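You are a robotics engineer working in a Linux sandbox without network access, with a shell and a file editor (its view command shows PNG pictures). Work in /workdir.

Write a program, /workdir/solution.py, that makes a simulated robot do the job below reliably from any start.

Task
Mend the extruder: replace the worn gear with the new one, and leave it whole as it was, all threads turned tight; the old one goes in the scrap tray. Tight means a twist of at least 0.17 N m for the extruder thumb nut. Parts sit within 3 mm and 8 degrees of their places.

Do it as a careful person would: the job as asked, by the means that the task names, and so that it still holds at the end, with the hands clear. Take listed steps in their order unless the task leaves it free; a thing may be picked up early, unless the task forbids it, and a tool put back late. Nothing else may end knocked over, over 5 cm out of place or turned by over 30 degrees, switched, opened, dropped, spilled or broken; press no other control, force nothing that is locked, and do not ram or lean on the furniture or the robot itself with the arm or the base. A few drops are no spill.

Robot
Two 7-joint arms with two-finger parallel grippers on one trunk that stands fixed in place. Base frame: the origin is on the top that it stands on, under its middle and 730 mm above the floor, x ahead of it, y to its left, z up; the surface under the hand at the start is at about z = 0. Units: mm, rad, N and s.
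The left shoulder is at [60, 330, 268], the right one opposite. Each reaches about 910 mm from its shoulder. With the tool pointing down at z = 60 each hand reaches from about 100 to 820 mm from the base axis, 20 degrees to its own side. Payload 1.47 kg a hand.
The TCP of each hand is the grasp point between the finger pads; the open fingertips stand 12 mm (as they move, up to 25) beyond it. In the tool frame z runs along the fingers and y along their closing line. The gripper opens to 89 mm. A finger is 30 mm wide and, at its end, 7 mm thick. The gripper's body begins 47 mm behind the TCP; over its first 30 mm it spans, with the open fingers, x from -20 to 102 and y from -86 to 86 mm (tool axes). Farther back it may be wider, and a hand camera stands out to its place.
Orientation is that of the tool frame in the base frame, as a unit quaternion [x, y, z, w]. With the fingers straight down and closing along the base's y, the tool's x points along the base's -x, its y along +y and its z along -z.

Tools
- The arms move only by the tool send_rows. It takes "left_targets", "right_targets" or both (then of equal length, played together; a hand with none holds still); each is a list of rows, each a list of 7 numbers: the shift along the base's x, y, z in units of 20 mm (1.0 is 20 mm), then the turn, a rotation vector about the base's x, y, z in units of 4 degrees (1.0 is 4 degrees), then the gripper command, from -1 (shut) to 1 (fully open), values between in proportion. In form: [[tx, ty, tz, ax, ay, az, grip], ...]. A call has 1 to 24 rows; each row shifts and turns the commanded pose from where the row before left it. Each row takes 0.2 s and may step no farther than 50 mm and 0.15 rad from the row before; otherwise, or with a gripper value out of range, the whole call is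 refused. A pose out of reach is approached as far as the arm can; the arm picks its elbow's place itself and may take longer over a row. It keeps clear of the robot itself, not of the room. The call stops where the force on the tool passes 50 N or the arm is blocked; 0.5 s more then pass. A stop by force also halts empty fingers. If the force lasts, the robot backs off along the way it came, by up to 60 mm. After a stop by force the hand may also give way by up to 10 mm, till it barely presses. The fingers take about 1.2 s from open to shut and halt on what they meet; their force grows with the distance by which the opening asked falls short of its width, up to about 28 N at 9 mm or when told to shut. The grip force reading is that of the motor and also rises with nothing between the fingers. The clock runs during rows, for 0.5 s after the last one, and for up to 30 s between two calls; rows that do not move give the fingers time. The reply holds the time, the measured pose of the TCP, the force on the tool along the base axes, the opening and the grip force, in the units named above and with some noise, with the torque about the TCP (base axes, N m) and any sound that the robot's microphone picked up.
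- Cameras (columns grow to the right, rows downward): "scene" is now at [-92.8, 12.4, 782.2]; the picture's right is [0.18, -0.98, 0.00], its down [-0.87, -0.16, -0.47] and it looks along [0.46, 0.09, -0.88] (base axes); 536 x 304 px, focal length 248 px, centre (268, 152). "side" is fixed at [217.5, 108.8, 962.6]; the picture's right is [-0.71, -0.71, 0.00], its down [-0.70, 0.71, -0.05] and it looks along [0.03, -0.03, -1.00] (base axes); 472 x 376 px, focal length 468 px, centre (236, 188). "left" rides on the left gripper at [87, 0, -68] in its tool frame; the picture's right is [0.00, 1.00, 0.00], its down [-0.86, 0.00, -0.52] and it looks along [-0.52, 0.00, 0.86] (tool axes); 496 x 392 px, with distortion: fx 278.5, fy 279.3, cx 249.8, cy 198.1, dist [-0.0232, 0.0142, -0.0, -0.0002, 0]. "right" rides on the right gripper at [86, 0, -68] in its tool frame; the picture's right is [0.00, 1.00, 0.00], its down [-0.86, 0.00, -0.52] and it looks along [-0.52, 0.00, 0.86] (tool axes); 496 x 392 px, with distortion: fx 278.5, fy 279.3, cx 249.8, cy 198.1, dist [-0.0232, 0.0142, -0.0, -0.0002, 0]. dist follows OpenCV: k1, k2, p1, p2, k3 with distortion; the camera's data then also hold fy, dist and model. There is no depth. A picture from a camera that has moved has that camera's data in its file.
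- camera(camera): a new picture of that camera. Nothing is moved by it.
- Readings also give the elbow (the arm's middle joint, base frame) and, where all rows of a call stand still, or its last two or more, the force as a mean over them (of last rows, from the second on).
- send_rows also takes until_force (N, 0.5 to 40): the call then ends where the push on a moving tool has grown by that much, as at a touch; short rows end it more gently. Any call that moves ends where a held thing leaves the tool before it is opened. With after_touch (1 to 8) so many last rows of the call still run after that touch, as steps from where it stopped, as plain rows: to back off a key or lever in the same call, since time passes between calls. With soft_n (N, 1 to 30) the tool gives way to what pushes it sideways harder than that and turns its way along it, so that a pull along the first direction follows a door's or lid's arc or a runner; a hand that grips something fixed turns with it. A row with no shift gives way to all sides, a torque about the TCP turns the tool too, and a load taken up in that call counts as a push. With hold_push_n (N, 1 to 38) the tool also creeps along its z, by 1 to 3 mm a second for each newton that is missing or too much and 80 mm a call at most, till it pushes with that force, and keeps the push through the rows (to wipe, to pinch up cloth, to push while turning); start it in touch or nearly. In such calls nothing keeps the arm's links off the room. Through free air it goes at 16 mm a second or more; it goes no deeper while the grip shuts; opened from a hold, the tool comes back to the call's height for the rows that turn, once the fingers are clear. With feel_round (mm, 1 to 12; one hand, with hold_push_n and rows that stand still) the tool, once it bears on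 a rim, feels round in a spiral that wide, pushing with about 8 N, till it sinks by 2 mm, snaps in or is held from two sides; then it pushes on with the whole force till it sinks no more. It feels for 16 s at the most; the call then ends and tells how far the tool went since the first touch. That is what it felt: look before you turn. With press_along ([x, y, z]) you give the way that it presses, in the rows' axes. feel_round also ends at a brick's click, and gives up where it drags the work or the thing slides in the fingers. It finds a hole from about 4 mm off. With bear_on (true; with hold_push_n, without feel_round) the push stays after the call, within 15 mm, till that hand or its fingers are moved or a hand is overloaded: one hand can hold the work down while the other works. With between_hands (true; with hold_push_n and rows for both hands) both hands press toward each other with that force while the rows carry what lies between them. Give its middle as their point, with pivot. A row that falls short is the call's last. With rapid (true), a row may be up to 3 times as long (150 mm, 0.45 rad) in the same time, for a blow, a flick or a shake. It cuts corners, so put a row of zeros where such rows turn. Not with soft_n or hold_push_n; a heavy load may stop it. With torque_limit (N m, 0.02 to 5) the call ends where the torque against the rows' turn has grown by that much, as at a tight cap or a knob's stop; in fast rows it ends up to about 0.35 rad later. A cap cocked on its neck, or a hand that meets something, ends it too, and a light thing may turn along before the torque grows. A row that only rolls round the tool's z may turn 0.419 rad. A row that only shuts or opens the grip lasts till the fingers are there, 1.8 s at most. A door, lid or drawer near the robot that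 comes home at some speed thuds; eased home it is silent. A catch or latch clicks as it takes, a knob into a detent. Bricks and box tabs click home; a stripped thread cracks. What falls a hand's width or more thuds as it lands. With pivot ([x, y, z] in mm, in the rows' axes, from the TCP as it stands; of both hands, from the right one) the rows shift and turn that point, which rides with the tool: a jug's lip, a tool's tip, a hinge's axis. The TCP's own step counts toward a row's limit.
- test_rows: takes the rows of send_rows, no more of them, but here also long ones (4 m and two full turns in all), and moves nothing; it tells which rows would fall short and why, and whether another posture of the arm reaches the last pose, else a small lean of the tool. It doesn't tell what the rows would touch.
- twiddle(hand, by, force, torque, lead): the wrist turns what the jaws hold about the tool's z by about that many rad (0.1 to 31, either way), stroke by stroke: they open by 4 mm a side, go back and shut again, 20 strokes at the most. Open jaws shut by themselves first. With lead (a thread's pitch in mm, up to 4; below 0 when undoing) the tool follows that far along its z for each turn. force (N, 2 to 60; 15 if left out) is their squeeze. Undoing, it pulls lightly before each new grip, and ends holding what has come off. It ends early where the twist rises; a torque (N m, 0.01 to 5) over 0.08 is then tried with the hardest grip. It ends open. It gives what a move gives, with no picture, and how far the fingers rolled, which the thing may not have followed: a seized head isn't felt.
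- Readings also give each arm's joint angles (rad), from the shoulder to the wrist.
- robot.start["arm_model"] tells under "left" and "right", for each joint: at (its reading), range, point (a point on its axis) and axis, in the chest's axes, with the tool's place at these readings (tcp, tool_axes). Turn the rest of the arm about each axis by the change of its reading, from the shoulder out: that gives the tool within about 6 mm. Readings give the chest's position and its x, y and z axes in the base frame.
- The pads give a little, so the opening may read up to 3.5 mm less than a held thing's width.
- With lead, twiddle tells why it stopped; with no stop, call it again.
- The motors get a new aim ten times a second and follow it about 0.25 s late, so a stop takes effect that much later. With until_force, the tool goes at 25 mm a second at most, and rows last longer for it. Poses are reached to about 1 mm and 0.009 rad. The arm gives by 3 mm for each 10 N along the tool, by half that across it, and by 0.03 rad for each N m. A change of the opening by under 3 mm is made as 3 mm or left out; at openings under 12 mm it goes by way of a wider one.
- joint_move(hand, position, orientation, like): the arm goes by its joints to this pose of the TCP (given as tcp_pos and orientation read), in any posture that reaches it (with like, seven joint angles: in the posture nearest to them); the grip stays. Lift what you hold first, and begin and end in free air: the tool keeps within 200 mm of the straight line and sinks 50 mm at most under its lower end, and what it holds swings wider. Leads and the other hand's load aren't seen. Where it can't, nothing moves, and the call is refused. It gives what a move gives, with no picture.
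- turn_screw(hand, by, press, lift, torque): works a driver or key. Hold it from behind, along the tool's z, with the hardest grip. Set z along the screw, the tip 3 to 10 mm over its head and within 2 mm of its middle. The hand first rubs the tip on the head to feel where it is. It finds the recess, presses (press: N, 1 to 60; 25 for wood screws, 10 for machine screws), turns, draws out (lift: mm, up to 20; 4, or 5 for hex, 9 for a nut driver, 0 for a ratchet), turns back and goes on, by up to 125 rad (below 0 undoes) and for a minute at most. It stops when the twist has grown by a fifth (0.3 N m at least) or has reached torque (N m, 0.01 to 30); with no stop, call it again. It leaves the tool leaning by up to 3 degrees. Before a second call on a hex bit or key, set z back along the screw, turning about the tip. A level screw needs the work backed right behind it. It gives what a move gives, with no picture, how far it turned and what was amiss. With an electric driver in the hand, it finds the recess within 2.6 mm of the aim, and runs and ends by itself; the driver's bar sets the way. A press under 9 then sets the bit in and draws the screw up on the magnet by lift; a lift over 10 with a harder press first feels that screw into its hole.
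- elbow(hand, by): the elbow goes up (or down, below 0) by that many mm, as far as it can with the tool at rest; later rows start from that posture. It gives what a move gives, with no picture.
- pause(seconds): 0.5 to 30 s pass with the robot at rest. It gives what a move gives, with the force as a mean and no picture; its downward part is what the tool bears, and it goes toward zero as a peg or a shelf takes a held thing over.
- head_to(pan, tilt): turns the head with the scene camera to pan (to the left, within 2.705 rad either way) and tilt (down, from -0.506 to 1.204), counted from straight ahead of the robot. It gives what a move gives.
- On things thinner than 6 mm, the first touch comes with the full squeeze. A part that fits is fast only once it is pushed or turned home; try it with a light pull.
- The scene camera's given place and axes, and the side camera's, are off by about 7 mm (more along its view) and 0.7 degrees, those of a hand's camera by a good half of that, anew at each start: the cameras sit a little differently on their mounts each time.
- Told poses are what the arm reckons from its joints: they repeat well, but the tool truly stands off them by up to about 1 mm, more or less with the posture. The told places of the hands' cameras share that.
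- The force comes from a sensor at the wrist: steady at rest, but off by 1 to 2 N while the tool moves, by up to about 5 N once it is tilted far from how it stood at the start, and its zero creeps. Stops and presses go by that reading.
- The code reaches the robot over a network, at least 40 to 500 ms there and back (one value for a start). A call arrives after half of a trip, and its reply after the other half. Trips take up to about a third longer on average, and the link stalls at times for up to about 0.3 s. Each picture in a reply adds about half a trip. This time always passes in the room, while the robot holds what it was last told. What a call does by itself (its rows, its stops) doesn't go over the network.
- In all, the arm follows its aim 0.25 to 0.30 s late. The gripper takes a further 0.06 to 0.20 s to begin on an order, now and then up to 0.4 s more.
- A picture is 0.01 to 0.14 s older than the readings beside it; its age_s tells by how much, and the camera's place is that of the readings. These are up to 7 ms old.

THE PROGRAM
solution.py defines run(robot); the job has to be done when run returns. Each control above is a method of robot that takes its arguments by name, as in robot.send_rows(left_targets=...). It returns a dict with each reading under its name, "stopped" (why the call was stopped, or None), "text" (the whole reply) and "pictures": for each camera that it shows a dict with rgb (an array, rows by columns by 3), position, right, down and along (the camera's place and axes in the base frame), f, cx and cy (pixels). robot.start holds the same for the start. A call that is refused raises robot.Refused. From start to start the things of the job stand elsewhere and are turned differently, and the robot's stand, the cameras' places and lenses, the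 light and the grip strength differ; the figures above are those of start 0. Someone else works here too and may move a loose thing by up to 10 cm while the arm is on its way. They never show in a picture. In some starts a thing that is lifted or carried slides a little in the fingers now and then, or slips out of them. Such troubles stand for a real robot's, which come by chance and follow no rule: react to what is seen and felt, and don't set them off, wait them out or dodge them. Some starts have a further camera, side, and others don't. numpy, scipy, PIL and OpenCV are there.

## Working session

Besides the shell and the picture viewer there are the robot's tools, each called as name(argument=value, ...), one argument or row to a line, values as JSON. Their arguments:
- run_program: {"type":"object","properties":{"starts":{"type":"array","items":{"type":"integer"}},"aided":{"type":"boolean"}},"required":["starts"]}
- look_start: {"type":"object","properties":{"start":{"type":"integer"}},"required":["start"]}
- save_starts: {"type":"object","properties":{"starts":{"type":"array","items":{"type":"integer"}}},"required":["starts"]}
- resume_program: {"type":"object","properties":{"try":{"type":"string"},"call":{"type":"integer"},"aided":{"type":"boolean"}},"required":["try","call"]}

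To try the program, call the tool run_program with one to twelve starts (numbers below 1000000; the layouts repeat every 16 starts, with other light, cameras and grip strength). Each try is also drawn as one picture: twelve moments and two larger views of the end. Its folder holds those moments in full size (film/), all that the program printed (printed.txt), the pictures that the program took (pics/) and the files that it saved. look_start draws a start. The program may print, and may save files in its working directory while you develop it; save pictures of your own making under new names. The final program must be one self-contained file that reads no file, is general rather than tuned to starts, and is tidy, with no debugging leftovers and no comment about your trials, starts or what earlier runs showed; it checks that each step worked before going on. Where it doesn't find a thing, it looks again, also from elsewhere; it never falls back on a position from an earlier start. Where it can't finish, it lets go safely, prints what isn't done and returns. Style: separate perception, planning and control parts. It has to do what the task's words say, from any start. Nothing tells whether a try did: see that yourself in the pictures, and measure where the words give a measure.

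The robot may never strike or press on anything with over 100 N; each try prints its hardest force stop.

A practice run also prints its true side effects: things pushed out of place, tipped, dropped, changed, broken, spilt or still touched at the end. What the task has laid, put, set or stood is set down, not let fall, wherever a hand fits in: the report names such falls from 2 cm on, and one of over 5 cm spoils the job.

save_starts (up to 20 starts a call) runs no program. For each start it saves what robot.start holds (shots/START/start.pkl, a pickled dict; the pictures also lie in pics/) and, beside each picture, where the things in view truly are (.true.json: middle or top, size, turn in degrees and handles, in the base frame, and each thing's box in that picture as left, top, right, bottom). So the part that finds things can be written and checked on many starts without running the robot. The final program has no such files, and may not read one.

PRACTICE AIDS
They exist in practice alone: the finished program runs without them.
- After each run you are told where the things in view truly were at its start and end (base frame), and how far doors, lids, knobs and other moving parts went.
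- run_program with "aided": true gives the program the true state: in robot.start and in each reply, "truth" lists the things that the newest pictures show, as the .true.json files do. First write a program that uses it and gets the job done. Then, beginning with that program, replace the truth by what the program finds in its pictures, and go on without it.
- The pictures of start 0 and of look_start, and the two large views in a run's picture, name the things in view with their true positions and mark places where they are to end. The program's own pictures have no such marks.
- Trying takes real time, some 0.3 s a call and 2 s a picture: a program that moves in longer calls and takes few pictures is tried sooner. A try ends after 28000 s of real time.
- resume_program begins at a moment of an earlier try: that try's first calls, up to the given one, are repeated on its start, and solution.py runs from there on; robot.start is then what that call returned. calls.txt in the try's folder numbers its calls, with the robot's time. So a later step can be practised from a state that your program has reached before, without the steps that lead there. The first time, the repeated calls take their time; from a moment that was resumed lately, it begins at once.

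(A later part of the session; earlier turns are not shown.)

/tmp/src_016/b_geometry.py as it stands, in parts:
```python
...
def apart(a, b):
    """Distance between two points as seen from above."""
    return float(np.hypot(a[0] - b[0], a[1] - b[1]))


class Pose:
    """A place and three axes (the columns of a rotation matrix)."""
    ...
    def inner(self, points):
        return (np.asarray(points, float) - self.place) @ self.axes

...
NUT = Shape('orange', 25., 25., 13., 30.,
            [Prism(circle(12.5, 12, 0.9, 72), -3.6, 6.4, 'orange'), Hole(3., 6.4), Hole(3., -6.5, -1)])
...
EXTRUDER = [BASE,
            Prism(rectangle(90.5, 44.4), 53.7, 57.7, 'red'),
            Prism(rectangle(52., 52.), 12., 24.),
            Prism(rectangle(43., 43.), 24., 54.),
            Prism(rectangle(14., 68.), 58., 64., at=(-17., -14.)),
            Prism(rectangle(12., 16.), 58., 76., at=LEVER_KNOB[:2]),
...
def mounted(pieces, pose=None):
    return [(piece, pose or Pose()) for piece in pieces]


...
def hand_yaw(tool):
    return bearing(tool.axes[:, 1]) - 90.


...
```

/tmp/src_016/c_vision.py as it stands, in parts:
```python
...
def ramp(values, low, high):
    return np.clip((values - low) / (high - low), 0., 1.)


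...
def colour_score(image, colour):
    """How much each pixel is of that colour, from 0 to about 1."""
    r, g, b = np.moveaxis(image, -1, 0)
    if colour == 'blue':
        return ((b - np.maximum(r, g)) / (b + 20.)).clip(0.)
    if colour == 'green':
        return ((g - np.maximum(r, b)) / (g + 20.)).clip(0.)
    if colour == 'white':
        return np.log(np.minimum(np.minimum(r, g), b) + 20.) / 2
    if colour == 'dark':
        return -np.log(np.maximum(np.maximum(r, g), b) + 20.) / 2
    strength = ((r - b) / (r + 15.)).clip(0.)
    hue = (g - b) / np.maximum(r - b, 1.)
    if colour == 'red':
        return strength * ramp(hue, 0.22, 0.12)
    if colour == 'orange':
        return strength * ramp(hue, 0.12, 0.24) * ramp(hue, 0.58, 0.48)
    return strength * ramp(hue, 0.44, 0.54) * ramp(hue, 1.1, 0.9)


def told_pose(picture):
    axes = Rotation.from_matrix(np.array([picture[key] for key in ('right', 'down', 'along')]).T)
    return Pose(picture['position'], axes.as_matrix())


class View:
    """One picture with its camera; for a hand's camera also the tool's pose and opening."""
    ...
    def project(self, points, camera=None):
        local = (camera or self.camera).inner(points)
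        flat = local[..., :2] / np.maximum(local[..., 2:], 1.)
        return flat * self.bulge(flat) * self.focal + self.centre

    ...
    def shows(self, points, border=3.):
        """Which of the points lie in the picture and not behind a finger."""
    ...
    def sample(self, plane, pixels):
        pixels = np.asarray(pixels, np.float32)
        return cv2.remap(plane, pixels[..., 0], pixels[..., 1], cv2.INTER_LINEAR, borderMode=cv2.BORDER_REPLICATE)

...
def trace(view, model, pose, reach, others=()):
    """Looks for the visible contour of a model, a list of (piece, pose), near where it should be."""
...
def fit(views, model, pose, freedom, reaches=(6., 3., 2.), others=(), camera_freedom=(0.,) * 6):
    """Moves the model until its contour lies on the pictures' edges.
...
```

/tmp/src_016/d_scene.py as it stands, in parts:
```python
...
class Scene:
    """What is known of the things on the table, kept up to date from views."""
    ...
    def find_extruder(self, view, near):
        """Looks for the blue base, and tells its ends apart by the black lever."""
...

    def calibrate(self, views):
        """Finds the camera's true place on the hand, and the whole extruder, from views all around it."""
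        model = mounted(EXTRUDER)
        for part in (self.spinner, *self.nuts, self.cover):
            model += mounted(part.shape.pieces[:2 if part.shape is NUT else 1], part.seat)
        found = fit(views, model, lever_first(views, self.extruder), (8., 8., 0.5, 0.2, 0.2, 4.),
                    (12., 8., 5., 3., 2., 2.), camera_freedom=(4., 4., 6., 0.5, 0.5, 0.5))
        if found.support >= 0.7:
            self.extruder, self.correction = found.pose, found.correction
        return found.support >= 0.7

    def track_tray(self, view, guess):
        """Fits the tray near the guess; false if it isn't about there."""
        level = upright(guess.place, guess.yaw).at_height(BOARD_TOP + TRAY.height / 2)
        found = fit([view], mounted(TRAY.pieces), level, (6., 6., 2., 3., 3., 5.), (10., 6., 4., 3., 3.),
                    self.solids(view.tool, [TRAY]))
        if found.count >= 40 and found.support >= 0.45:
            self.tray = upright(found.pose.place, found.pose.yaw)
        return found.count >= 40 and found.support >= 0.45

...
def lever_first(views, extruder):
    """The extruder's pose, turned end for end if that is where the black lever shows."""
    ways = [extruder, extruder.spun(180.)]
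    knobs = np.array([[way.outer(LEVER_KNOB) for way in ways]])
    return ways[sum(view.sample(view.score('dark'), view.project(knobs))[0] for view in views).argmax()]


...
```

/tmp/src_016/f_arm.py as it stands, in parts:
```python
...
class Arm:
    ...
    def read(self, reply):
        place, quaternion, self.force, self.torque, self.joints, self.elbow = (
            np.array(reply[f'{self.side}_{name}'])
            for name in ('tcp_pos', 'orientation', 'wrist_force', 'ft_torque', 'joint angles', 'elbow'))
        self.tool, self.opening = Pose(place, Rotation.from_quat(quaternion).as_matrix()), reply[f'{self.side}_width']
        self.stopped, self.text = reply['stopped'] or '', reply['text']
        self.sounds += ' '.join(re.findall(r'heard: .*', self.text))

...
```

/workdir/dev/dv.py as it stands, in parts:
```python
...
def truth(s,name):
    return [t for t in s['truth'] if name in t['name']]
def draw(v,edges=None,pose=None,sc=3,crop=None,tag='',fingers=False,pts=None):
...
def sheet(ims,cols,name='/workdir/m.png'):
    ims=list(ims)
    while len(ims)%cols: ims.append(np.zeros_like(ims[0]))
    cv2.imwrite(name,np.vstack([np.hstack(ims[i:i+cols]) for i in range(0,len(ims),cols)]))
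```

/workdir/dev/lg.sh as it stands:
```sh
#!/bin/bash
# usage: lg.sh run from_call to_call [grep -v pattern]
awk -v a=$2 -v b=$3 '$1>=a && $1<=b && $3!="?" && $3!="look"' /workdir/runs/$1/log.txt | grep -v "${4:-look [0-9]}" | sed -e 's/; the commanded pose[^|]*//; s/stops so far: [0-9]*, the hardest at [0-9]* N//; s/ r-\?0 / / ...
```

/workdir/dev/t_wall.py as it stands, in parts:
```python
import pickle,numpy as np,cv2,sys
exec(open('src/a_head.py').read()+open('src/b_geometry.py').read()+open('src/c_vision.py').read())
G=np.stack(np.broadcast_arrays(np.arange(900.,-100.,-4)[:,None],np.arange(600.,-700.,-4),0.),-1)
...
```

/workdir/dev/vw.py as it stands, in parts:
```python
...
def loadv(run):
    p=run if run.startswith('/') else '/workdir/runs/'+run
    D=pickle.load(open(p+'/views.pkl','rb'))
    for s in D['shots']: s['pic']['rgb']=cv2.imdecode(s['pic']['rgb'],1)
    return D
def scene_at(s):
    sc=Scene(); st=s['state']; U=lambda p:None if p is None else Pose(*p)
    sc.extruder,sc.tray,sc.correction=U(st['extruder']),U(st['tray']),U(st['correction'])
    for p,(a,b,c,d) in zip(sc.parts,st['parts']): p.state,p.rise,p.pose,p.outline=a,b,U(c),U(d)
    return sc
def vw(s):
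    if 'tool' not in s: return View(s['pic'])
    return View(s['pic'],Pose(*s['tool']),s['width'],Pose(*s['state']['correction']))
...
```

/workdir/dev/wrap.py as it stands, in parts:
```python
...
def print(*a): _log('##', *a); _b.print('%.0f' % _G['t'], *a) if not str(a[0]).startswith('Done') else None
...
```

```bash
cd /workdir; W=170 dev/lg.sh 016_start39 332 432 ' > r' | head -90
```

```text
 332 434.1 ext True 0.97/201 [278 127.3 0.1] y-89.9 t0.1 TRUE [279 127 50] y-90 t0
 332 434.1 rise cover -0.5 1.00/108 TRUE [278 127 84] y-90 t0
 332 434.1 ## Done: fit the cover.
 332 434.1 * grasp nut 1 loose rise 6.00 TRUE [401 210 7] y13 t0
 335 437.6 travel r [191.3 -9.8 29.5] y-89 l0 cost 0 +0 of 120 q [61 -18 6] sw 10
 336 437.6 loose nut 1 False 0.60/108 [191.3 -9.8 6.5] y46.3 t0.0 TRUE [191 -10 7] y16 t0
 336 437.6 ## Setback: the nut 1 was not where it had been.
 339 441.1 travel r [169.3 28.3 260 ] y-60 l0 cost 0 +0 of 34 q [69 -19 4] sw 7
 340 441.1 sightings nut 1 [[408, -354]]
 342 444.6 travel r [376.4 -299.3 320 ] y-60 l0 cost 70 +20 of 36 q [45 -37 -28] sw -109
 346 447.4 ! elbow right [26 -39 -17 134 -11 84 -136] right hand out of reach, approached as far as the arm can: row 1 | hardest press of base, trunk or arm so far: 54 N 
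 347 448.3 travel r [353.3 -322.4 320 ] y-30 l0 cost 152 +4 of 36 q [26 -39 -17] sw -75
 348 448.3 sightings nut 1 []
 348 448.3 identify nut 1 [408 -354 12] False [191.3 -9.8 6.5] y46.3 t0.0 TRUE [191 -10 7] y16 t0
 351 455.0 ! elbow right [37 -33 20 140 11 72 111] right hand out of reach, approached as far as the arm can: row 1 | hardest press of base, trunk or arm so far: 54 N | s
 352 455.8 travel r [213.3 -47.9 260 ] y-240 l0 cost 0 +0 of 34 q [37 -33 20] sw 65
 353 455.8 sightings nut 1 []
 354 455.8 sightings nut 1 [[192, -14]]
 356 457.7 travel r [192 -14 150] y-240 l0 cost 0 +0 of 35 q [37 -21 30] sw 54
 359 460.3 travel r [192 -14 150] y-60 l0 cost 0 +0 of 35 q [65 -19 2] sw 3
 360 460.3 sightings nut 1 []
 360 460.3 identify nut 1 [192 -14 12] False [191.3 -9.8 6.5] y46.3 t0.0 TRUE [191 -10 7] y16 t0
 362 462.5 travel r [306 -1.1 320 ] y-60 l0 cost 0 +0 of 36 q [58 -14 -5] sw -6
 363 462.5 sightings nut 1 []
 365 465.3 travel r [408 -60 320] y-180 l0 cost 29 +0 of 36 q [42 -8 -4] sw -3
 366 465.3 sightings nut 1 [[198, -12]]
 368 468.1 travel r [374 161.1 320 ] y-240 l0 cost 0 +29 of 36 q [64 22 -9] sw 10
 369 468.1 sightings nut 1 [[196, -10]]
 371 472.0 travel r [272 220 320] y0 l0 cost 29 +36 of 36 q [49 25 28] sw -33
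 372 472.0 sightings nut 1 [[554, -80], [188, -4]]
 375 479.1 travel r [490.8 -80 320 ] y0 l0 cost 70 +46 of 36 q [19 4 12] sw -3
 377 479.1 travel r [490.8 -80 320 ] y0 l0 cost 170 +46 of 36 q [19 4 12] sw -3
 378 479.1 sightings nut 1 [[528, -28]]
 378 479.1 sightings nut 1 [[530, -30]]
 378 479.1 identify nut 1 [554 -80 12] True [498 -41 101.5] y84.5 t90.5 TRUE [401 210 7] y13 t0
 378 479.1 * grasp nut 1 loose rise 6.00 TRUE [401 210 7] y13 t0
 381 484.3 travel r [491.1 -39.7 121.8] y-11 l0 cost 666 +32 of 20 q [23 14 12] sw -13
 382 484.3 loose nut 1 False 0.08/108 [498 -41 101.5] y84.5 t90.5 TRUE [401 210 7] y13 t0
 382 484.3 ## Setback: the nut 1 was not where it had been.
 385 487.9 travel r [459.9 -19 260 ] y-30 l0 cost 0 +0 of 36 q [24 6 14] sw -6
 386 487.9 sightings nut 1 []
 387 487.9 travel r [459.9 -19 260 ] y-30 l0 cost 100 +0 of 36 q [24 6 14] sw -6
 388 487.9 sightings nut 1 []
 389 487.9 sightings nut 1 [[192, -14], [394, -316]]
 391 493.6 travel r [385.4 -301.1 205 ] y-60 l0 cost 25 +44 of 36 q [12 -27 -6] sw -17
 394 495.2 travel r [379.1 -307.4 205 ] y-30 l0 cost 107 +20 of 36 q [18 -30 -12] sw -35
 395 495.2 sightings nut 1 []
 395 495.2 identify nut 1 [394 -316 12] False [498 -41 101.5] y84.5 t90.5 TRUE [191 -10 7] y16 t0
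 397 498.6 travel r [192 -14 150] y-60 l0 cost 0 +0 of 35 q [39 -21 28] sw 51
 401 502.5 ! elbow right [35 -22 32 149 15 51 115] right hand out of reach, approached as far as the arm can: row 1 | hardest press of base, trunk or arm so far: 54 N | s
 402 503.4 travel r [192 -14 150] y-240 l0 cost 0 +0 of 35 q [34 -21 32] sw 59
 403 503.4 sightings nut 1 []
 403 503.4 identify nut 1 [192 -14 12] False [498 -41 101.5] y84.5 t90.5 TRUE [191 -10 7] y16 t0
 405 506.6 travel r [408 -60 320] y-180 l0 cost 0 +0 of 36 q [21 -8 16] sw 11
 406 506.6 sightings nut 1 [[198, -12]]
 408 509.9 travel r [272 -60 320] y0 l0 cost 0 +0 of 36 q [60 -27 -7] sw -18
 409 509.9 sightings nut 1 []
 411 512.3 travel r [281.1 186 320 ] y30 l0 cost 0 +12 of 36 q [68 17 -1] sw 1
 412 512.3 sightings nut 1 []
 414 516.3 travel r [374 161.1 320 ] y-240 l0 cost 47 +29 of 36 q [86 27 -41] sw 50
 415 516.3 sightings nut 1 [[196, -10]]
 417 518.5 travel r [214 21.1 320 ] y-240 l0 cost 0 +0 of 32 q [103 -22 -30] sw -62
 418 518.5 sightings nut 1 []
 420 521.9 travel r [146 138.9 320 ] y-60 l0 cost 0 +0 of 32 q [99 -1 -19] sw -1
 421 521.9 sightings nut 1 [[188, -2]]
 424 525.7 ! elbow right [71 -53 -6 142 -5 91 -52] right hand out of reach, approached as far as the arm can: row 1 | hardest press of base, trunk or arm so far: 54 N | s
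 425 526.6 travel r [166 -141.1 320 ] y-60 l0 cost 0 +0 of 36 q [72 -53 -6] sw -43
 426 526.6 sightings nut 1 []
 428 529.8 travel r [234 -258.9 320 ] y-240 l0 cost 0 +0 of 36 q [1 -61 11] sw 91
 429 529.8 sightings nut 1 [[192, -18]]
 430 529.8 sightings nut 1 [[192, -14]]
 430 529.8 ## Setback: the nut 1 is nowhere to be seen.
```

```bash
cd /workdir; grep -n "hardest press" runs/016_start*/log.txt | awk -F: '!s[$1]++' | cut -c1-420; echo; awk '$3=="look" && $1>=160 && $1<=405' runs/016_start39/log.txt | awk '{printf "%s:%s ", $1, $4}'; echo; cat dev/vw.py
```

```text
runs/016_start39/log.txt:83:  60   61.2 > r 14 [ 0.2 0.1 -34. ] r0 {'until': 3.0} = [422.3 116.8 39.1] y-120 l68.2 q-22 F [ 1.7 -0.5 -2.4] T0.26 w16.7 the right forearm leant on something, up to 55 N | hardest press of base, trunk or arm so far: 54 N | stops so far: 1 | stopped in row 9: the arm was blocked (forearm on something outside); the commanded pose is now the measured one

165:27 173:28 177:29 179:30 223:31 231:32 235:33 237:34 245:35 254:36 258:37 260:38 268:39 272:40 275:41 277:42 284:43 285:44 289:45 291:46 296:47 300:48 302:49 308:50 313:51 315:52 320:53 324:54 326:55 332:56 336:57 340:58 343:59 348:60 353:61 357:63 360:64 363:65 366:66 369:67 372:68 376:69 378:70 382:71 386:72 388:73 392:75 395:76 398:77 403:78 
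# usage: vw.py cols scale crop|- run:idx ...   (draws stored looks with the believed scene)
exec(open('/workdir/dev/dv.py').read())
def loadv(run):
    p=run if run.startswith('/') else '/workdir/runs/'+run
    D=pickle.load(open(p+'/views.pkl','rb'))
    for s in D['shots']: s['pic']['rgb']=cv2.imdecode(s['pic']['rgb'],1)
    return D
def scene_at(s):
    sc=Scene(); st=s['state']; U=lambda p:None if p is None else Pose(*p)
    sc.extruder,sc.tray,sc.correction=U(st['extruder']),U(st['tray']),U(st['correction'])
    for p,(a,b,c,d) in zip(sc.parts,st['parts']): p.state,p.rise,p.pose,p.outline=a,b,U(c),U(d)
    return sc
def vw(s):
    if 'tool' not in s: return View(s['pic'])
    return View(s['pic'],Pose(*s['tool']),s['width'],Pose(*s['state']['correction']))
if __name__=='__main__':
    cols,sc=int(sys.argv[1]),float(sys.argv[2]); crop=None if sys.argv[3]=='-' else eval(sys.argv[3]); ims=[]; C={}
    for a in sys.argv[4:]:
        r,idx=a.rsplit(':',1); D=C.setdefault(r,None) or loadv(r); C[r]=D
        for i in idx.split(','):
            im=draw(vw(D['shots'][int(i)]),sc=sc,crop=crop,tag='%s:%s'%(r[-7:],i)); ims.append(im if not ims else cv2.resize(im,ims[0].shape[1::-1]))
    sheet(ims,cols)
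```

View /workdir/runs/016_start46/film.png

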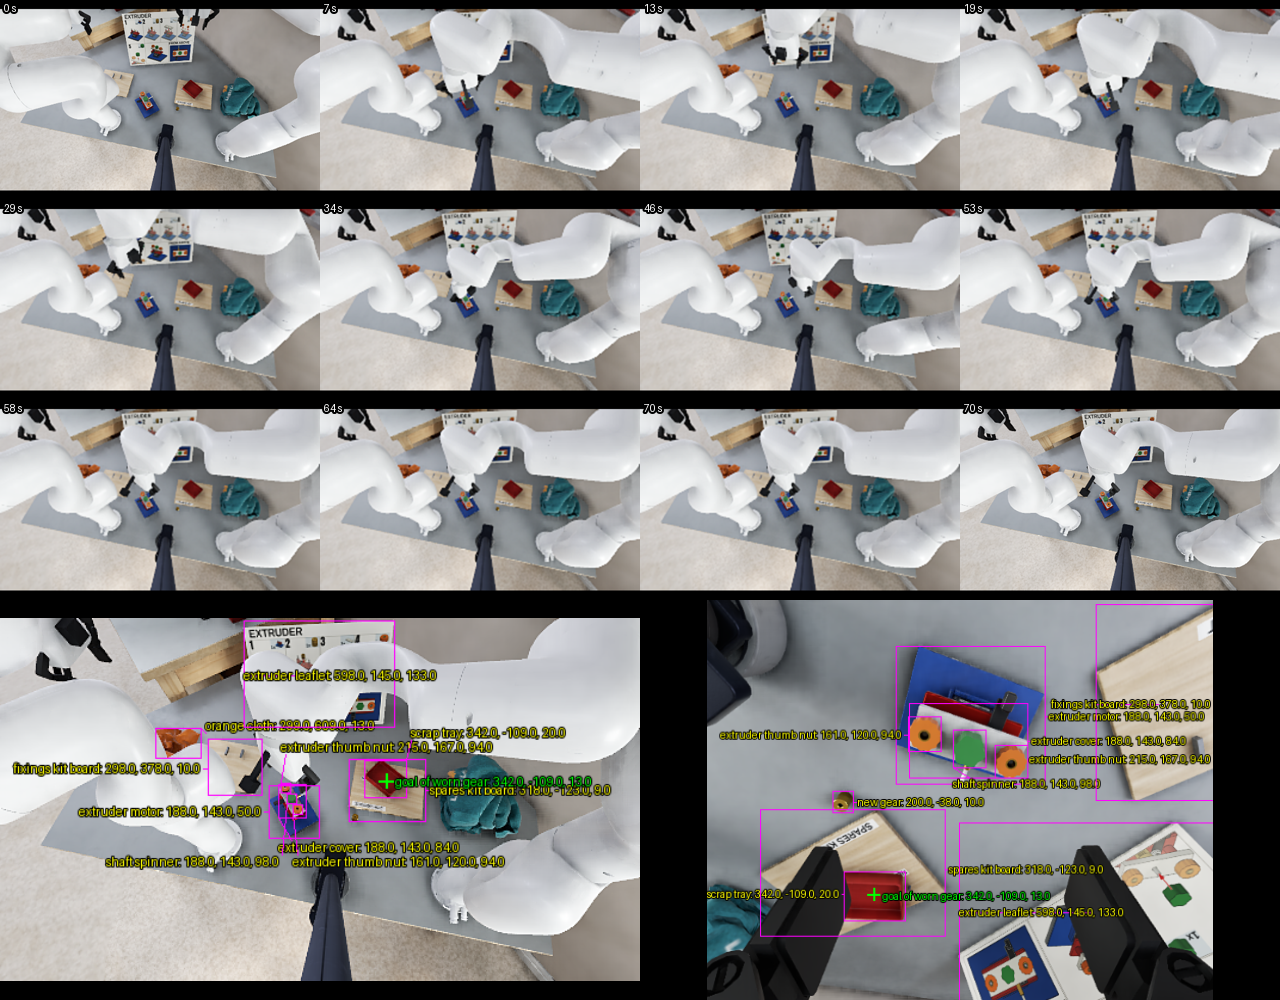

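```bash
cd /workdir; W=230 dev/lg.sh 016_start39 44 77 | head -50; python3 dev/vw.py 3 0.85 - 016_start39:28,57,58,61,63,64
```

```text
 44 38.0 sightings new gear [[254, 4]]
 44 38.0 sightings new gear [[252, 4]]
 44 38.0 identify new gear [250 6 12] True [253 3.8 9 ] y90.0 t90.0 TRUE [253 4 8] y-175 t90
 44 38.0 ## Done: find the extruder, the tray and the new gear.
 44 38.0 * grasp new gear loose rise 0.00 TRUE [253 4 8] y-175 t90
 45 40.1 > r 1 [0 0 0] = [250.3 6.1 150.3] y-180 l0.2 q48 F [-0.1 0 -0.3] T0.00 w30.0 
 47 42.3 > r 7 [1.9 6.8 0 ] r97 = [252 13 150.1] y-82 l0.1 q-44 F [-0.1 0 -0.1] T0.00 w30.0 
 47 42.3 travel r [251.9 12.8 29.3] y-83 l0 cost 182 +0 of 20 q [21 -11 39] sw 34
 48 42.3 loose new gear True 0.73/92 [252.6 3.9 9 ] y90.0 t90.0 TRUE [253 4 8] y-175 t90
 49 44.1 > r 5 [-0.5 -0.2 -92.7] = [250.7 12.5 57 ] y-83 l0.2 q-32 F [0 -0.1 0 ] T0.00 w30.0 
 50 44.1 loose new gear True 0.96/90 [252.8 4.2 9 ] y90.0 t90.0 TRUE [253 4 8] y-175 t90
 51 45.5 > r 3 [1 0.6 -5 ] = [252.1 13.2 52.3] y-83 l0.1 q-30 F [-0.1 0 -0.1] T0.00 w30.0 
 52 47.7 > r 8 [-0.4 -0.1 -19 ] {'until': 4.0} = [252.1 13.2 33.3] y-83 l0.1 q-26 F [-0.1 0 0.2] T0.00 w30.0 
 52 47.7 height -0.0 off [0.4 0.1]
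 53 48.8 > r 2 [-0.4 -0.1 -4 ] {'until': 4.0} = [251 13 28.9] y-83 l0.1 q-25 F [0 -0.2 -0.2] T0.00 w30.0 
 53 48.8 height -0.4 off [-0.7 -0.1]
 54 50.2 > r 1 [0 0 0] = [251.3 13.4 29 ] y-83 l0.1 q-25 F [0 0 0.2] T0.01 w16.7 
 55 50.2 level new gear 0.94/53 [-9.1 -0.1 -19.9] y-48.4 t89.9
 55 50.2 outline new gear 0.92/52 [-9.2 -0.1 -20.2] y-0.7 t87.1 change [0.3 0 -0.1] y0.0 t2.8 TRUE [253 4 8] y-173 t90
 56 53.2 > r 11 [0 0 120.7] = [250.9 12.5 150.2] y-83 l0.1 q-44 F [0 0 -0.4] T-0.01 w16.7 
 58 57.6 > r 16 [170.8 104 0 ] r-37 = [422.1 117 150.3] y-120 l68.0 q-14 F [2.1 -0.3 -2.7] T0.30 w16.7 
 58 57.6 travel r [422.4 117 28.6] y-120 l68 cost 34 +0 of 131 q [17 33 29] sw -88
 59 59.0 > r 4 [0 0 -99.4] = [422.2 116.9 50.4] y-120 l68.0 q-21 F [1.9 -0.4 -2.3] T0.28 w16.7 
 59 59.0 * set_down new gear held rise 0.00 TRUE [430 131 34] y171 t22
 60 61.2 > r 14 [0.2 0.1 -34 ] {'until': 3.0} = [422.3 116.8 39.1] y-120 l68.2 q-22 F [1.7 -0.5 -2.4] T0.26 w16.7 the right forearm leant on something, up to 55 N | hardest press of base, trunk or arm so far: 54 N | stops so far: 
 60 61.2 height 10.5 off [-0.1 -0.2]
 61 62.2 > r 1 [0 0 0] = [422.3 116.8 39.1] y-120 l68.2 q-22 F [1.9 -0.4 -2.1] T0.27 w29.7 the right forearm leant on something, up to 12 N | hardest press of base, trunk or arm so far: 54 N | stops so far: 1
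 62 63.8 > r 4 [0 0 35] = [422.1 116.5 73.7] y-120 l68.1 q-20 F [1.8 -0.3 -2.2] T0.25 w29.7 hardest press of base, trunk or arm so far: 54 N | stops so far: 1
 63 63.8 loose new gear False 0.17/69 [430 129.8 10 ] y59.9 t0.0 TRUE [426 125 10] y172 t0
 64 65.4 > r 4 [0 0 75.9] = [422.1 116.8 149.3] y-120 l68.1 q-14 F [1.8 -0.5 -2.2] T0.27 w29.7 hardest press of base, trunk or arm so far: 54 N | stops so far: 1
 65 67.2 > r 1 [0 0 0] = [422 116.9 149.5] y-120 l68.3 q-14 F [1.9 -0.5 -2.3] T0.28 w88.8 hardest press of base, trunk or arm so far: 54 N | stops so far: 1
 67 71.0 > r 15 [-36.3 13 110 ] r119 = [386.4 130.3 260.4] y0 l0.3 q-100 F [0.1 -0.2 -0.3] T0.01 w88.8 hardest press of base, trunk or arm so far: 54 N | stops so far: 1
 68 72.8 ! elbow right [36 19 23 89 -7 74 -121] right hand out of reach, approached as far as the arm can: row 1 | hardest press of base, trunk or arm so far: 54 N | stops so far: 1
 69 73.6 > r 1 [0.1 0 -0.2] = [386 129.6 259.8] y0 l0.0 q-120 F [0.1 -0.1 0 ] T0.00 w88.8 hardest press of base, trunk or arm so far: 54 N | stops so far: 1
 69 73.6 travel r [386 129.8 260 ] y0 l0 cost 0 +1 of 36 q [36 19 23] sw -26
 70 73.6 sightings new gear [[426, 124]]
 72 75.4 > r 4 [40 -5.8 -110 ] = [426.5 124.3 148.7] y-0 l0.2 q-122 F [0.1 -0.1 -0.2] T0.01 w88.8 hardest press of base, trunk or arm so far: 54 N | stops so far: 1
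 72 75.4 travel r [426 124 150] y0 l0 cost 0 +0 of 36 q [34 27 21] sw -35
 75 78.0 > r 8 [0 0 0] r-180 = [426.1 124.4 149.7] y-180 l0.3 q49 F [0 0 -0.1] T0.00 w88.8 hardest press of base, trunk or arm so far: 54 N | stops so far: 1
 75 78.0 travel r [426 124 150] y-180 l0 cost 0 +6 of 36 q [58 26 -8] sw 13
 76 78.0 sightings new gear [[426, 124]]
 76 78.0 sightings new gear [[428, 124]]
 76 78.0 identify new gear [426 124 12] True [425.9 124.6 10 ] y0.0 t0.0 TRUE [426 125 10] y172 t0
 76 78.0 ## Done: have the new gear standing ready.
 76 78.0 * grasp spinner seated rise 0.00 TRUE [279 127 98] y-90 t0
 77 80.2 > r 1 [0 0 0] = [426.1 124.4 149.5] y-180 l0.2 q49 F [0.1 0 -0.1] T0.00 w36.5 hardest press of base, trunk or arm so far: 54 N | stops so far: 1
```

View /workdir/m.png

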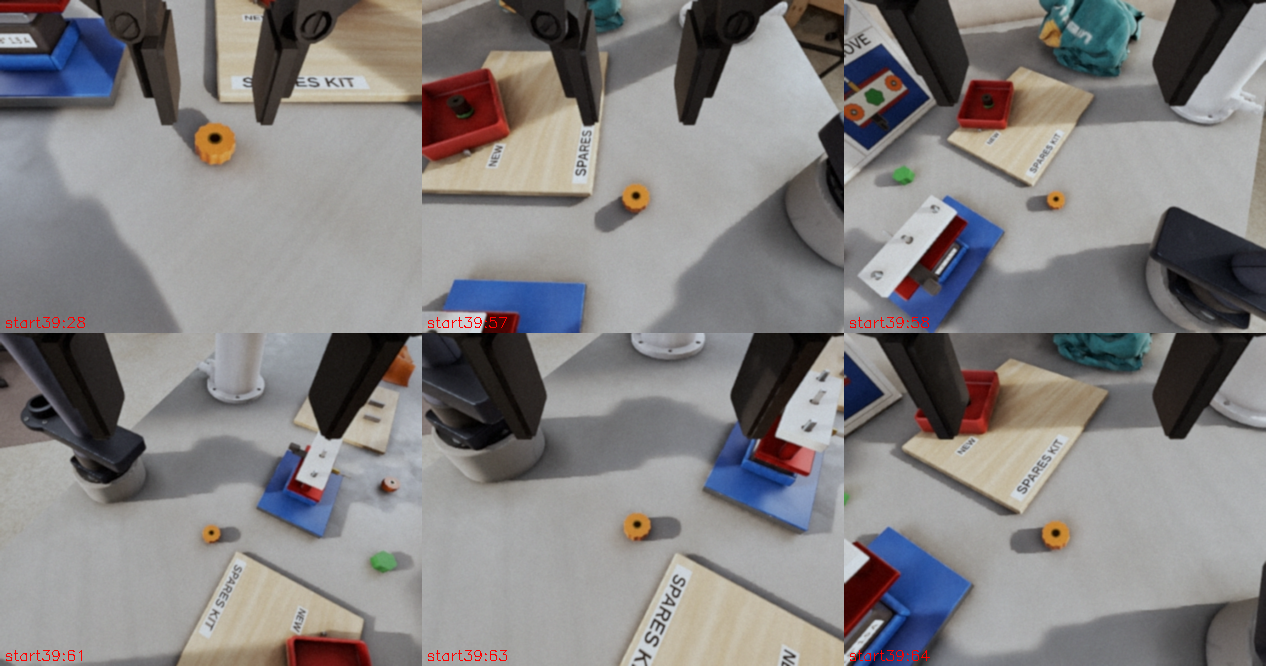

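```bash
cd /workdir; cat dev/dv.py; cat > dev/t_hue.py <<'E'
exec(open('/workdir/dev/vw.py').read().split("if __name__")[0])
for run in sys.argv[1:]:
    D=loadv(run); out={}
    for i,s in enumerate(D['shots']):
        if 'tool' not in s or not s['truth']: continue
        v=vw(s)
        for t in s['truth']:
            for key,r,dz in (('thumb nut',8.,6.4),('new gear',6.,10.),('spinner',6.,7.5)):
                if key in t['name'] and t['tilt']<10:
                    c=np.array(t['centre'],float); a=np.radians(np.arange(0,360,20.))
                    P=c+np.c_[r*np.cos(a),r*np.sin(a),0*a+dz]
                    if not v.shows(P).all(): continue
                    px=v.sample(v.image,v.project(P)[None])[0]
                    R,G,B=np.median(px,0)
                    if key=='spinner': out.setdefault(key,[]).append(((G-max(R,B))/(G+20),0,G)); continue
                    if (R-B)/(R+15)<0.2: continue
                    out.setdefault(key,[]).append(((R-B)/(R+15),(G-B)/max(R-B,1),R))
    print(run, ' | '.join('%s n%d s%s h%s v%s'%(k[-4:],len(x),*[np.round(np.percentile(np.array(x)[:,j],[5,50,95])*(100 if j<2 else 1)).astype(int) for j in range(3)]) for k,x in sorted(out.items()) if k!='spinner'))
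E
python3 dev/t_hue.py $(ls runs | grep -E '^01[26]')
```

```text
import pickle,glob,sys,os,time
src=''.join(open(f).read()+'\n\n' for f in sorted(glob.glob('/workdir/src/[a-z]_*.py')))
exec(compile(src,'solution','exec'))
np.set_printoptions(suppress=True,precision=2,linewidth=200)
def load(run):
    p='/workdir/runs/'+run
    if os.path.exists(p+'/shots.pkl'): return pickle.load(open(p+'/shots.pkl','rb'))
    return [dict(tag='cal',pos=np.array(o['right_tcp_pos']),quat=o['right_orientation'],width=o['right_width'],pic=c['pictures']['right'],truth=c['truth']) for o,c in pickle.load(open(p+'/log.pkl','rb'))]
def view(s,corr=None):
    if s.get('pos') is None: return View(s['pic'])
    return View(s['pic'],Pose(s['pos'],Rotation.from_quat(s['quat']).as_matrix()),s['width'],corr)
def truth(s,name):
    return [t for t in s['truth'] if name in t['name']]
def draw(v,edges=None,pose=None,sc=3,crop=None,tag='',fingers=False,pts=None):
    im=np.uint8(v.image.clip(0,255))[...,::-1]; im=cv2.resize(im,None,fx=sc,fy=sc,interpolation=cv2.INTER_CUBIC)
    P=lambda q:tuple(int(round(x)) for x in (np.array(q)+0.5)*sc-0.5)
    if edges is not None:
        px=v.project(pose.outer(edges.points)); m=edges.misses(pose)
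        for q,f,d in zip(px,edges.found,m):
            cv2.circle(im,P(q),1,(0,255,0) if abs(d)<1.2 else (255,0,255),-1)
            if d==d and abs(d)>=1.2: cv2.line(im,P(q),P(f),(0,255,255),1)
    if pts is not None:
        for q in v.project(pts): cv2.circle(im,P(q),1,(0,255,255),-1)
    if fingers:
        for pc in finger_pieces(v.opening):
            for z in (pc.bottom,pc.top):
                q=v.project(v.tool.outer(np.c_[pc.outline,np.full(len(pc.outline),z)])); cv2.polylines(im,[np.array([P(a) for a in q.clip(-999,999)])],True,(0,255,255),1)
    im=cv2.rotate(im,cv2.ROTATE_180)
    if crop: x0,y0,x1,y1=[int(c*sc) for c in crop]; im=im[y0:y1,x0:x1].copy()
    cv2.putText(im,tag,(4,im.shape[0]-6),0,0.5,(0,0,255),1); return im
def sheet(ims,cols,name='/workdir/m.png'):
    ims=list(ims)
    while len(ims)%cols: ims.append(np.zeros_like(ims[0]))
    cv2.imwrite(name,np.vstack([np.hstack(ims[i:i+cols]) for i in range(0,len(ims),cols)]))
012_start17 gear n18 s[22 63 67] h[60 64 67] v[121 140 153] |  nut n80 s[48 71 73] h[32 45 53] v[128 197 214]
012_start19 gear n19 s[58 65 71] h[59 65 68] v[133 146 164] |  nut n91 s[53 70 73] h[33 46 49] v[138 197 213]
012_start20 gear n20 s[41 67 71] h[60 64 67] v[127 145 181] |  nut n84 s[59 72 75] h[33 44 53] v[132 206 221]
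012_start21  nut n50 s[51 71 75] h[36 44 54] v[175 201 220]
012_start23 gear n15 s[43 61 70] h[62 64 81] v[109 148 231] |  nut n60 s[47 71 75] h[37 45 50] v[150 209 230]
012_start24 gear n24 s[58 62 68] h[62 65 71] v[128 149 192] |  nut n77 s[63 73 75] h[33 43 45] v[129 212 220]
012_start25 gear n35 s[56 65 70] h[60 65 72] v[127 152 189] |  nut n84 s[61 73 75] h[32 43 46] v[142 209 224]
012_start26 gear n24 s[44 65 70] h[58 64 73] v[123 138 174] |  nut n91 s[56 70 73] h[33 46 58] v[135 195 215]
012_start27 gear n14 s[36 65 69] h[57 64 67] v[133 142 157] |  nut n80 s[41 72 75] h[34 41 54] v[116 207 235]
012_start29 gear n18 s[56 62 70] h[61 64 70] v[138 150 218] |  nut n80 s[56 75 77] h[33 39 43] v[142 226 239]
012_start30 gear n33 s[40 60 68] h[63 68 79] v[142 173 238] |  nut n78 s[52 71 76] h[31 39 45] v[144 210 236]
012_start31 
016_start32 gear n21 s[27 65 73] h[37 65 85] v[130 151 258] |  nut n82 s[58 71 75] h[35 46 49] v[133 198 214]
016_start34 gear n26 s[59 66 69] h[63 65 70] v[156 165 192] |  nut n97 s[63 74 78] h[32 40 44] v[112 228 247]
016_start35 gear n20 s[35 67 75] h[36 65 74] v[134 144 203] |  nut n84 s[58 74 78] h[33 40 46] v[137 214 232]
016_start37 gear n24 s[58 65 66] h[62 66 74] v[129 151 208] |  nut n89 s[59 72 76] h[33 43 46] v[132 214 230]
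016_start38 gear n35 s[49 56 67] h[64 68 84] v[133 164 215] |  nut n103 s[46 70 74] h[34 47 51] v[143 204 229]
016_start39 gear n23 s[57 64 69] h[63 65 69] v[108 127 147] |  nut n158 s[45 64 74] h[40 55 59] v[158 191 205]
016_start41 gear n30 s[58 67 76] h[45 63 69] v[113 143 200] |  nut n80 s[60 77 79] h[33 39 44] v[111 211 238]
016_start43 gear n17 s[52 67 71] h[44 66 70] v[124 147 203] |  nut n79 s[57 72 78] h[32 39 43] v[104 224 237]
016_start44 gear n20 s[46 62 72] h[62 66 80] v[133 153 241] |  nut n79 s[61 75 76] h[32 40 43] v[138 215 232]
016_start45 gear n27 s[42 61 68] h[57 66 74] v[ 86 138 231] |  nut n102 s[51 73 77] h[33 43 47] v[132 201 226]
016_start46 gear n4 s[22 28 38] h[58 59 63] v[108 122 157] |  nut n16 s[30 56 71] h[43 49 59] v[171 182 200]
016_start47 gear n21 s[51 65 70] h[62 65 72] v[128 152 161] |  nut n85 s[51 69 74] h[31 45 63] v[ 88 207 220]
```

```bash
cd /workdir; awk '$3=="look"' runs/016_start46/log.txt | awk '{printf "%s:%s ", $1, $4}'; echo; cat > dev/t_cal.py <<'E'
exec(open('/workdir/dev/vw.py').read().split("if __name__")[0])
D=loadv(sys.argv[1]); S=[s for s in D['shots'] if 'tool' in s][4:8]
sc=scene_at(S[-1]); views=[vw(s) for s in S]
print(sc.extruder.place, sc.extruder.yaw, lever_first(views,sc.extruder).yaw)
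model = mounted(EXTRUDER)
for part in (sc.spinner, *sc.nuts, sc.cover): model += mounted(part.shape.pieces[:2 if part.shape is NUT else 1], part.seat)
for reaches in ((12., 8., 5., 3., 2., 2.),(18.,14.,10., 8., 5., 3., 2., 2.)):
    views=[vw(s) for s in S]
    f=fit(views, model, lever_first(views, sc.extruder), (8., 8., 0.5, 0.2, 0.2, 4.), reaches, camera_freedom=(4., 4., 6., 0.5, 0.5, 0.5))
    print(f.support,f.count,f.pose.place,f.pose.yaw,f.correction.place,Rotation.from_matrix(f.correction.axes).as_rotvec(degrees=True))
    if len(reaches)==6: sheet([draw(v,trace(v,model,f.pose,3.),f.pose,sc=2,crop=(100,60,400,330)) for v in views],2)
E
python3 dev/t_cal.py 016_start46
```

```text
16:0 38:1 53:2 76:3 81:4 86:5 92:6 101:7 
[186.85 135.45   0.  ] -138.96801851173797 -138.96801851173797
0.990632318501171 2135 [188.33 141.97  -0.03] -138.98849176893182 [0.98 5.2  0.72] [0.15 0.54 0.29]
0.990632318501171 2135 [188.33 141.97  -0.03] -138.98764138963185 [0.98 5.2  0.72] [0.15 0.54 0.29]
```

View /workdir/m.png

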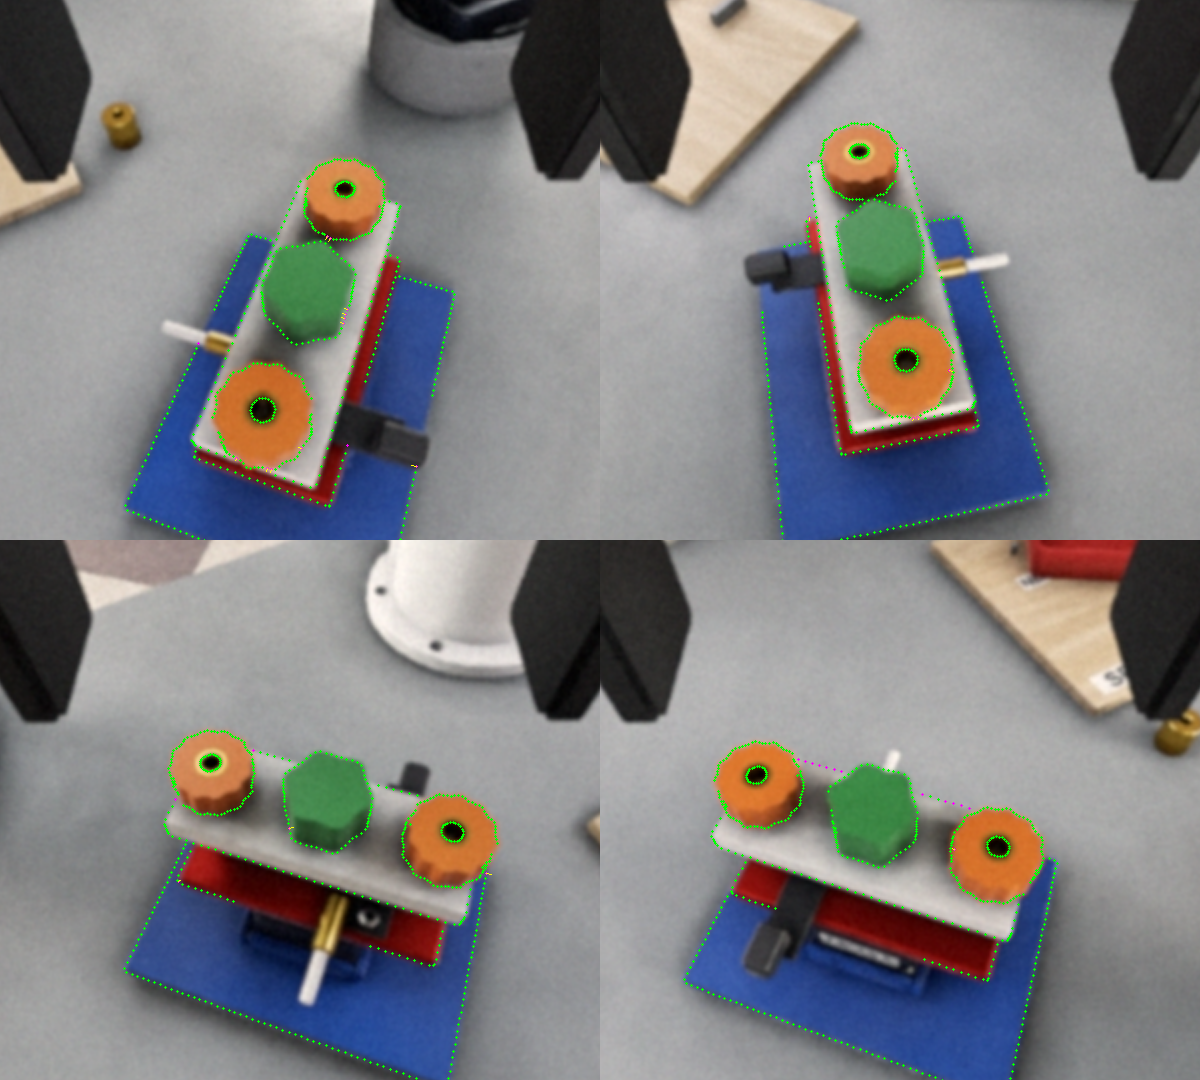

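```bash
cd /workdir; cat > dev/t_cal2.py <<'E'
exec(open('/workdir/dev/vw.py').read().split("if __name__")[0])
for run in sys.argv[1:]:
    D=loadv(run); S=[s for s in D['shots'] if 'tool' in s][:8]
    print(run)
    for s in S[:8:1]:
        T=Pose(*s['tool']); C=told_pose(s['pic'])
        print('   ', 'yaw %.0f'%hand_yaw(T), 'cam in tool', T.inner(C.place), 'tcp in cam', C.inner(T.place), Rotation.from_matrix(T.axes.T@C.axes).as_rotvec(degrees=True))
E
python3 dev/t_cal2.py 016_start46 016_start39; grep -h CAL runs/01[26]*/log.txt | cut -c12-; ls runs/016_start46/pics | head -5
```

```text
016_start46
    yaw 30 cam in tool [ 87.52  -1.16 -67.47] tcp in cam [  1.01  40.2  102.94] [-24.41 -24.24  87.61]
    yaw -180 cam in tool [ 86.34   1.74 -67.51] tcp in cam [ -1.52  38.79 102.51] [-24.45 -24.54  87.69]
    yaw 30 cam in tool [ 86.8   -0.94 -68.09] tcp in cam [  1.23  39.14 103.14] [-24.39 -24.39  87.83]
    yaw -120 cam in tool [ 85.39   0.6  -67.77] tcp in cam [ -0.44  37.85 102.23] [-24.45 -24.53  87.65]
    yaw -120 cam in tool [ 85.59   0.55 -68.22] tcp in cam [ -0.37  37.9  102.68] [-24.37 -24.51  87.61]
    yaw 30 cam in tool [ 87.68  -0.99 -67.47] tcp in cam [  0.86  40.36 103.01] [-24.45 -24.19  87.7 ]
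    yaw -210 cam in tool [ 86.92   1.13 -68.19] tcp in cam [ -0.99  38.87 103.41] [-24.4  -24.63  87.48]
    yaw -30 cam in tool [ 86.41  -1.66 -67.76] tcp in cam [  1.63  39.04 102.64] [-24.4  -24.3   87.64]
016_start39
    yaw -0 cam in tool [ 87.23   1.25 -67.76] tcp in cam [ -1.51  39.78 103.04] [-24.4  -24.26  87.49]
    yaw 0 cam in tool [ 87.12   1.28 -67.85] tcp in cam [ -1.22  39.71 103.04] [-24.32 -24.29  87.67]
    yaw -180 cam in tool [ 86.29  -1.42 -67.9 ] tcp in cam [  1.35  38.52 102.83] [-24.49 -24.5   87.49]
    yaw -240 cam in tool [ 85.38  -0.26 -67.98] tcp in cam [  0.12  37.72 102.41] [-24.62 -24.37  87.65]
    yaw -240 cam in tool [ 85.51  -0.36 -67.78] tcp in cam [  0.25  38.11 102.24] [-24.49 -24.35  87.61]
    yaw -60 cam in tool [ 87.85  -0.13 -67.81] tcp in cam [  0.03  40.09 103.48] [-24.37 -24.45  87.43]
    yaw -150 cam in tool [ 86.55  -0.84 -67.95] tcp in cam [  1.23  38.7  103.  ] [-24.4  -24.63  87.7 ]
    yaw 30 cam in tool [ 86.28   1.19 -68.31] tcp in cam [ -1.37  38.75 103.  ] [-24.38 -24.22  87.57]
 CAL [2.9 0.8 3. ] [-0.1 -0.1 -0.1]
 CAL [-2.1 -2.1 6.4] [ 0. -0.3 -0.1]
 CAL [-5.7 1.2 -2.2] [0.1 0. 0.1]
 CAL [-1.3 1.8 0.3] [-0. 0. 0.1]
 CAL [ 1.4 4.1 -0.6] [0.1 0.4 0.2]
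 CAL [ 0.1 0. -1.8] [0.2 0.2 0.1]
 CAL [0.3 0.5 5.6] [ 0.3 -0.1 -0. ]
 CAL [-5.5 0.3 5.5] [ 0.3 -0.1 0.1]
 CAL [ 1.9 2.7 -6.3] [-0.4 0. -0.1]
 CAL [-0.5 -1. 5.4] [-0. 0.1 0.1]
 CAL [-3.8 4.3 7.1] [0.3 0. 0.1]
 CAL [ 0. -1.8 -1.9] [0.3 0.2 0.1]
 CAL [ 0.6 -5.2 -4.1] [-0. -0. 0.]
 CAL [-2.2 3.7 4.4] [ 0. -0. 0.]
 CAL [-0.4 1.5 -0.8] [0.4 0. 0. ]
 CAL [ 2.9 2.5 -5.8] [ 0.2 -0.1 -0.1]
 CAL [ 2. -3.1 5.3] [-0.1 0.2 0.1]
 CAL [ 1.8 -1.2 1.2] [0.2 0.5 0.3]
 CAL [-0. 1.5 3.7] [ 0.6 0. -0. ]
 CAL [ 0.8 -0.8 -1.4] [ 0.2 -0.2 -0.2]
 CAL [ 0.5 -2.9 -2.9] [0.4 0.1 0. ]
 CAL [0. 0. 0.] [0. 0. 0.]
 CAL [-4.8 -3. -5.2] [ 0.3 -0.4 -0.1]
000_left.json
000_left.png
000_right.json
000_right.png
000_scene.json
```

```bash
cd /workdir; python3 - <<'E'
import re
p='src/d_scene.py'; s=open(p).read()
old=s[s.index("    def calibrate(self, views):"):s.index("    def track_tray(")]
new='''    def calibrate(self, views):
        """Finds the camera's true place on the hand, and the whole extruder, from views all around it."""
        model = mounted(EXTRUDER)
        rough = fit(views, model, self.extruder, (10., 10., 0., 0., 0., 4.), (28., 18., 10.),
                    camera_freedom=(6., 6., 6., 0., 0., 0.))
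        for part in (self.spinner, *self.nuts, self.cover):
            model += mounted(part.shape.pieces[:2 if part.shape is NUT else 1], part.seat)
        found = fit(views, model, lever_first(views, rough.pose), (8., 8., 0.5, 0.2, 0.2, 4.),
                    (12., 8., 5., 3., 2., 2.), camera_freedom=(4., 4., 6., 0.5, 0.5, 0.5))
        if found.support >= 0.7:
            self.extruder, self.correction = found.pose, found.correction
        return found.support >= 0.7

'''
open('/tmp/old_cal.py','w').write(old)
open(p,'w').write(s.replace(old,new))
p='src/c_vision.py'; s=open(p).read()
s=s.replace("ramp(hue, 0.12, 0.24) * ramp(hue, 0.58, 0.48)","ramp(hue, 0.12, 0.24) * ramp(hue, 0.78, 0.66)")
open(p,'w').write(s)
E
cat > dev/t_cal3.py <<'E'
exec(open('/workdir/dev/vw.py').read().split("if __name__")[0])
import textwrap
exec(textwrap.dedent(open('/tmp/old_cal.py').read())); old=calibrate
rng=np.random.default_rng(1)
for run in sys.argv[1:]:
    D=loadv(run); A=[s for s in D['shots'] if 'tool' in s]
    k=[i for i,s in enumerate(A) if s['tool'][0][2]<200][0]; S=A[k:k+4]
    first=[s for s in A if s['state']['extruder'] is None][-1]
    cor=Pose(*A[-1]['state']['correction']).place if 'start46' not in run else np.array([1,5.2,.7])
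    t0=np.mean([told_pose(s['pic']).inner(s['tool'][0]) for s in S],0)
    tr=np.array(truth(first,'motor')[0]['centre'],float); line=''
    for rep in range(3):
        a=rng.uniform(0,6.28); e=np.array([10*np.cos(a),10*np.sin(a),rng.choice([-11,11])])
        to=t0-cor+e
        mk=lambda s:View({**s['pic'],'position':s['tool'][0]-told_pose(s['pic']).axes@to},Pose(*s['tool']),s['width'])
        for f in (old,Scene.calibrate):
            sc=Scene()
            if not sc.find_extruder(mk(first),tr): line+=' nofind'; break
            d0=apart(sc.extruder.place,tr); ok=f(sc,[mk(s) for s in S])
            line+=' %s%.0f>%.1f'%('+' if ok else 'X',d0,apart(sc.extruder.place,tr))
        line+=' |'
    print(run,line,flush=True)
E
time python3 dev/t_cal3.py $(ls runs | grep -E '^016')
```

```text
016_start32  +9>0.5 +9>0.5 | X13>13.0 +13>0.5 | X13>13.0 +13>0.5 |
016_start34  X9>9.0 +9>0.8 | X10>10.4 +10>0.8 | +10>0.8 +10>0.8 |
016_start35  X12>11.7 +12>0.5 | +9>0.5 +9>0.5 | +6>0.5 +6>0.5 |
016_start37  +10>0.9 +10>0.8 | +9>0.8 +9>0.8 | +6>0.8 +6>0.8 |
016_start38  +12>1.0 +12>1.0 | +14>1.1 +14>1.0 | +7>1.0 +7>1.0 |
016_start39  X13>12.5 +13>0.9 | X12>12.5 +12>0.9 | +8>0.9 +8>0.9 |
016_start41  X12>12.1 +12>0.1 | X16>15.7 +16>0.1 | +7>0.1 +7>0.1 |
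016_start43  X16>15.6 X16>15.6 | X17>16.7 X17>16.7 | X10>9.7 +10>0.6 |
016_start44  +8>0.7 +8>0.7 | X13>13.1 +13>0.7 | +8>0.7 +8>0.7 |
016_start45  X10>9.6 +10>0.9 | +8>1.0 +8>0.9 | X14>13.8 +14>0.9 |
016_start46  +7>0.9 +7>0.8 | nofind | X14>14.0 +14>0.9 |
016_start47  X11>10.5 +11>0.6 | +9>0.7 +9>0.6 | X15>14.9 +15>0.6 |
real	0m54.131s
user	0m53.658s
sys	0m0.456s
```

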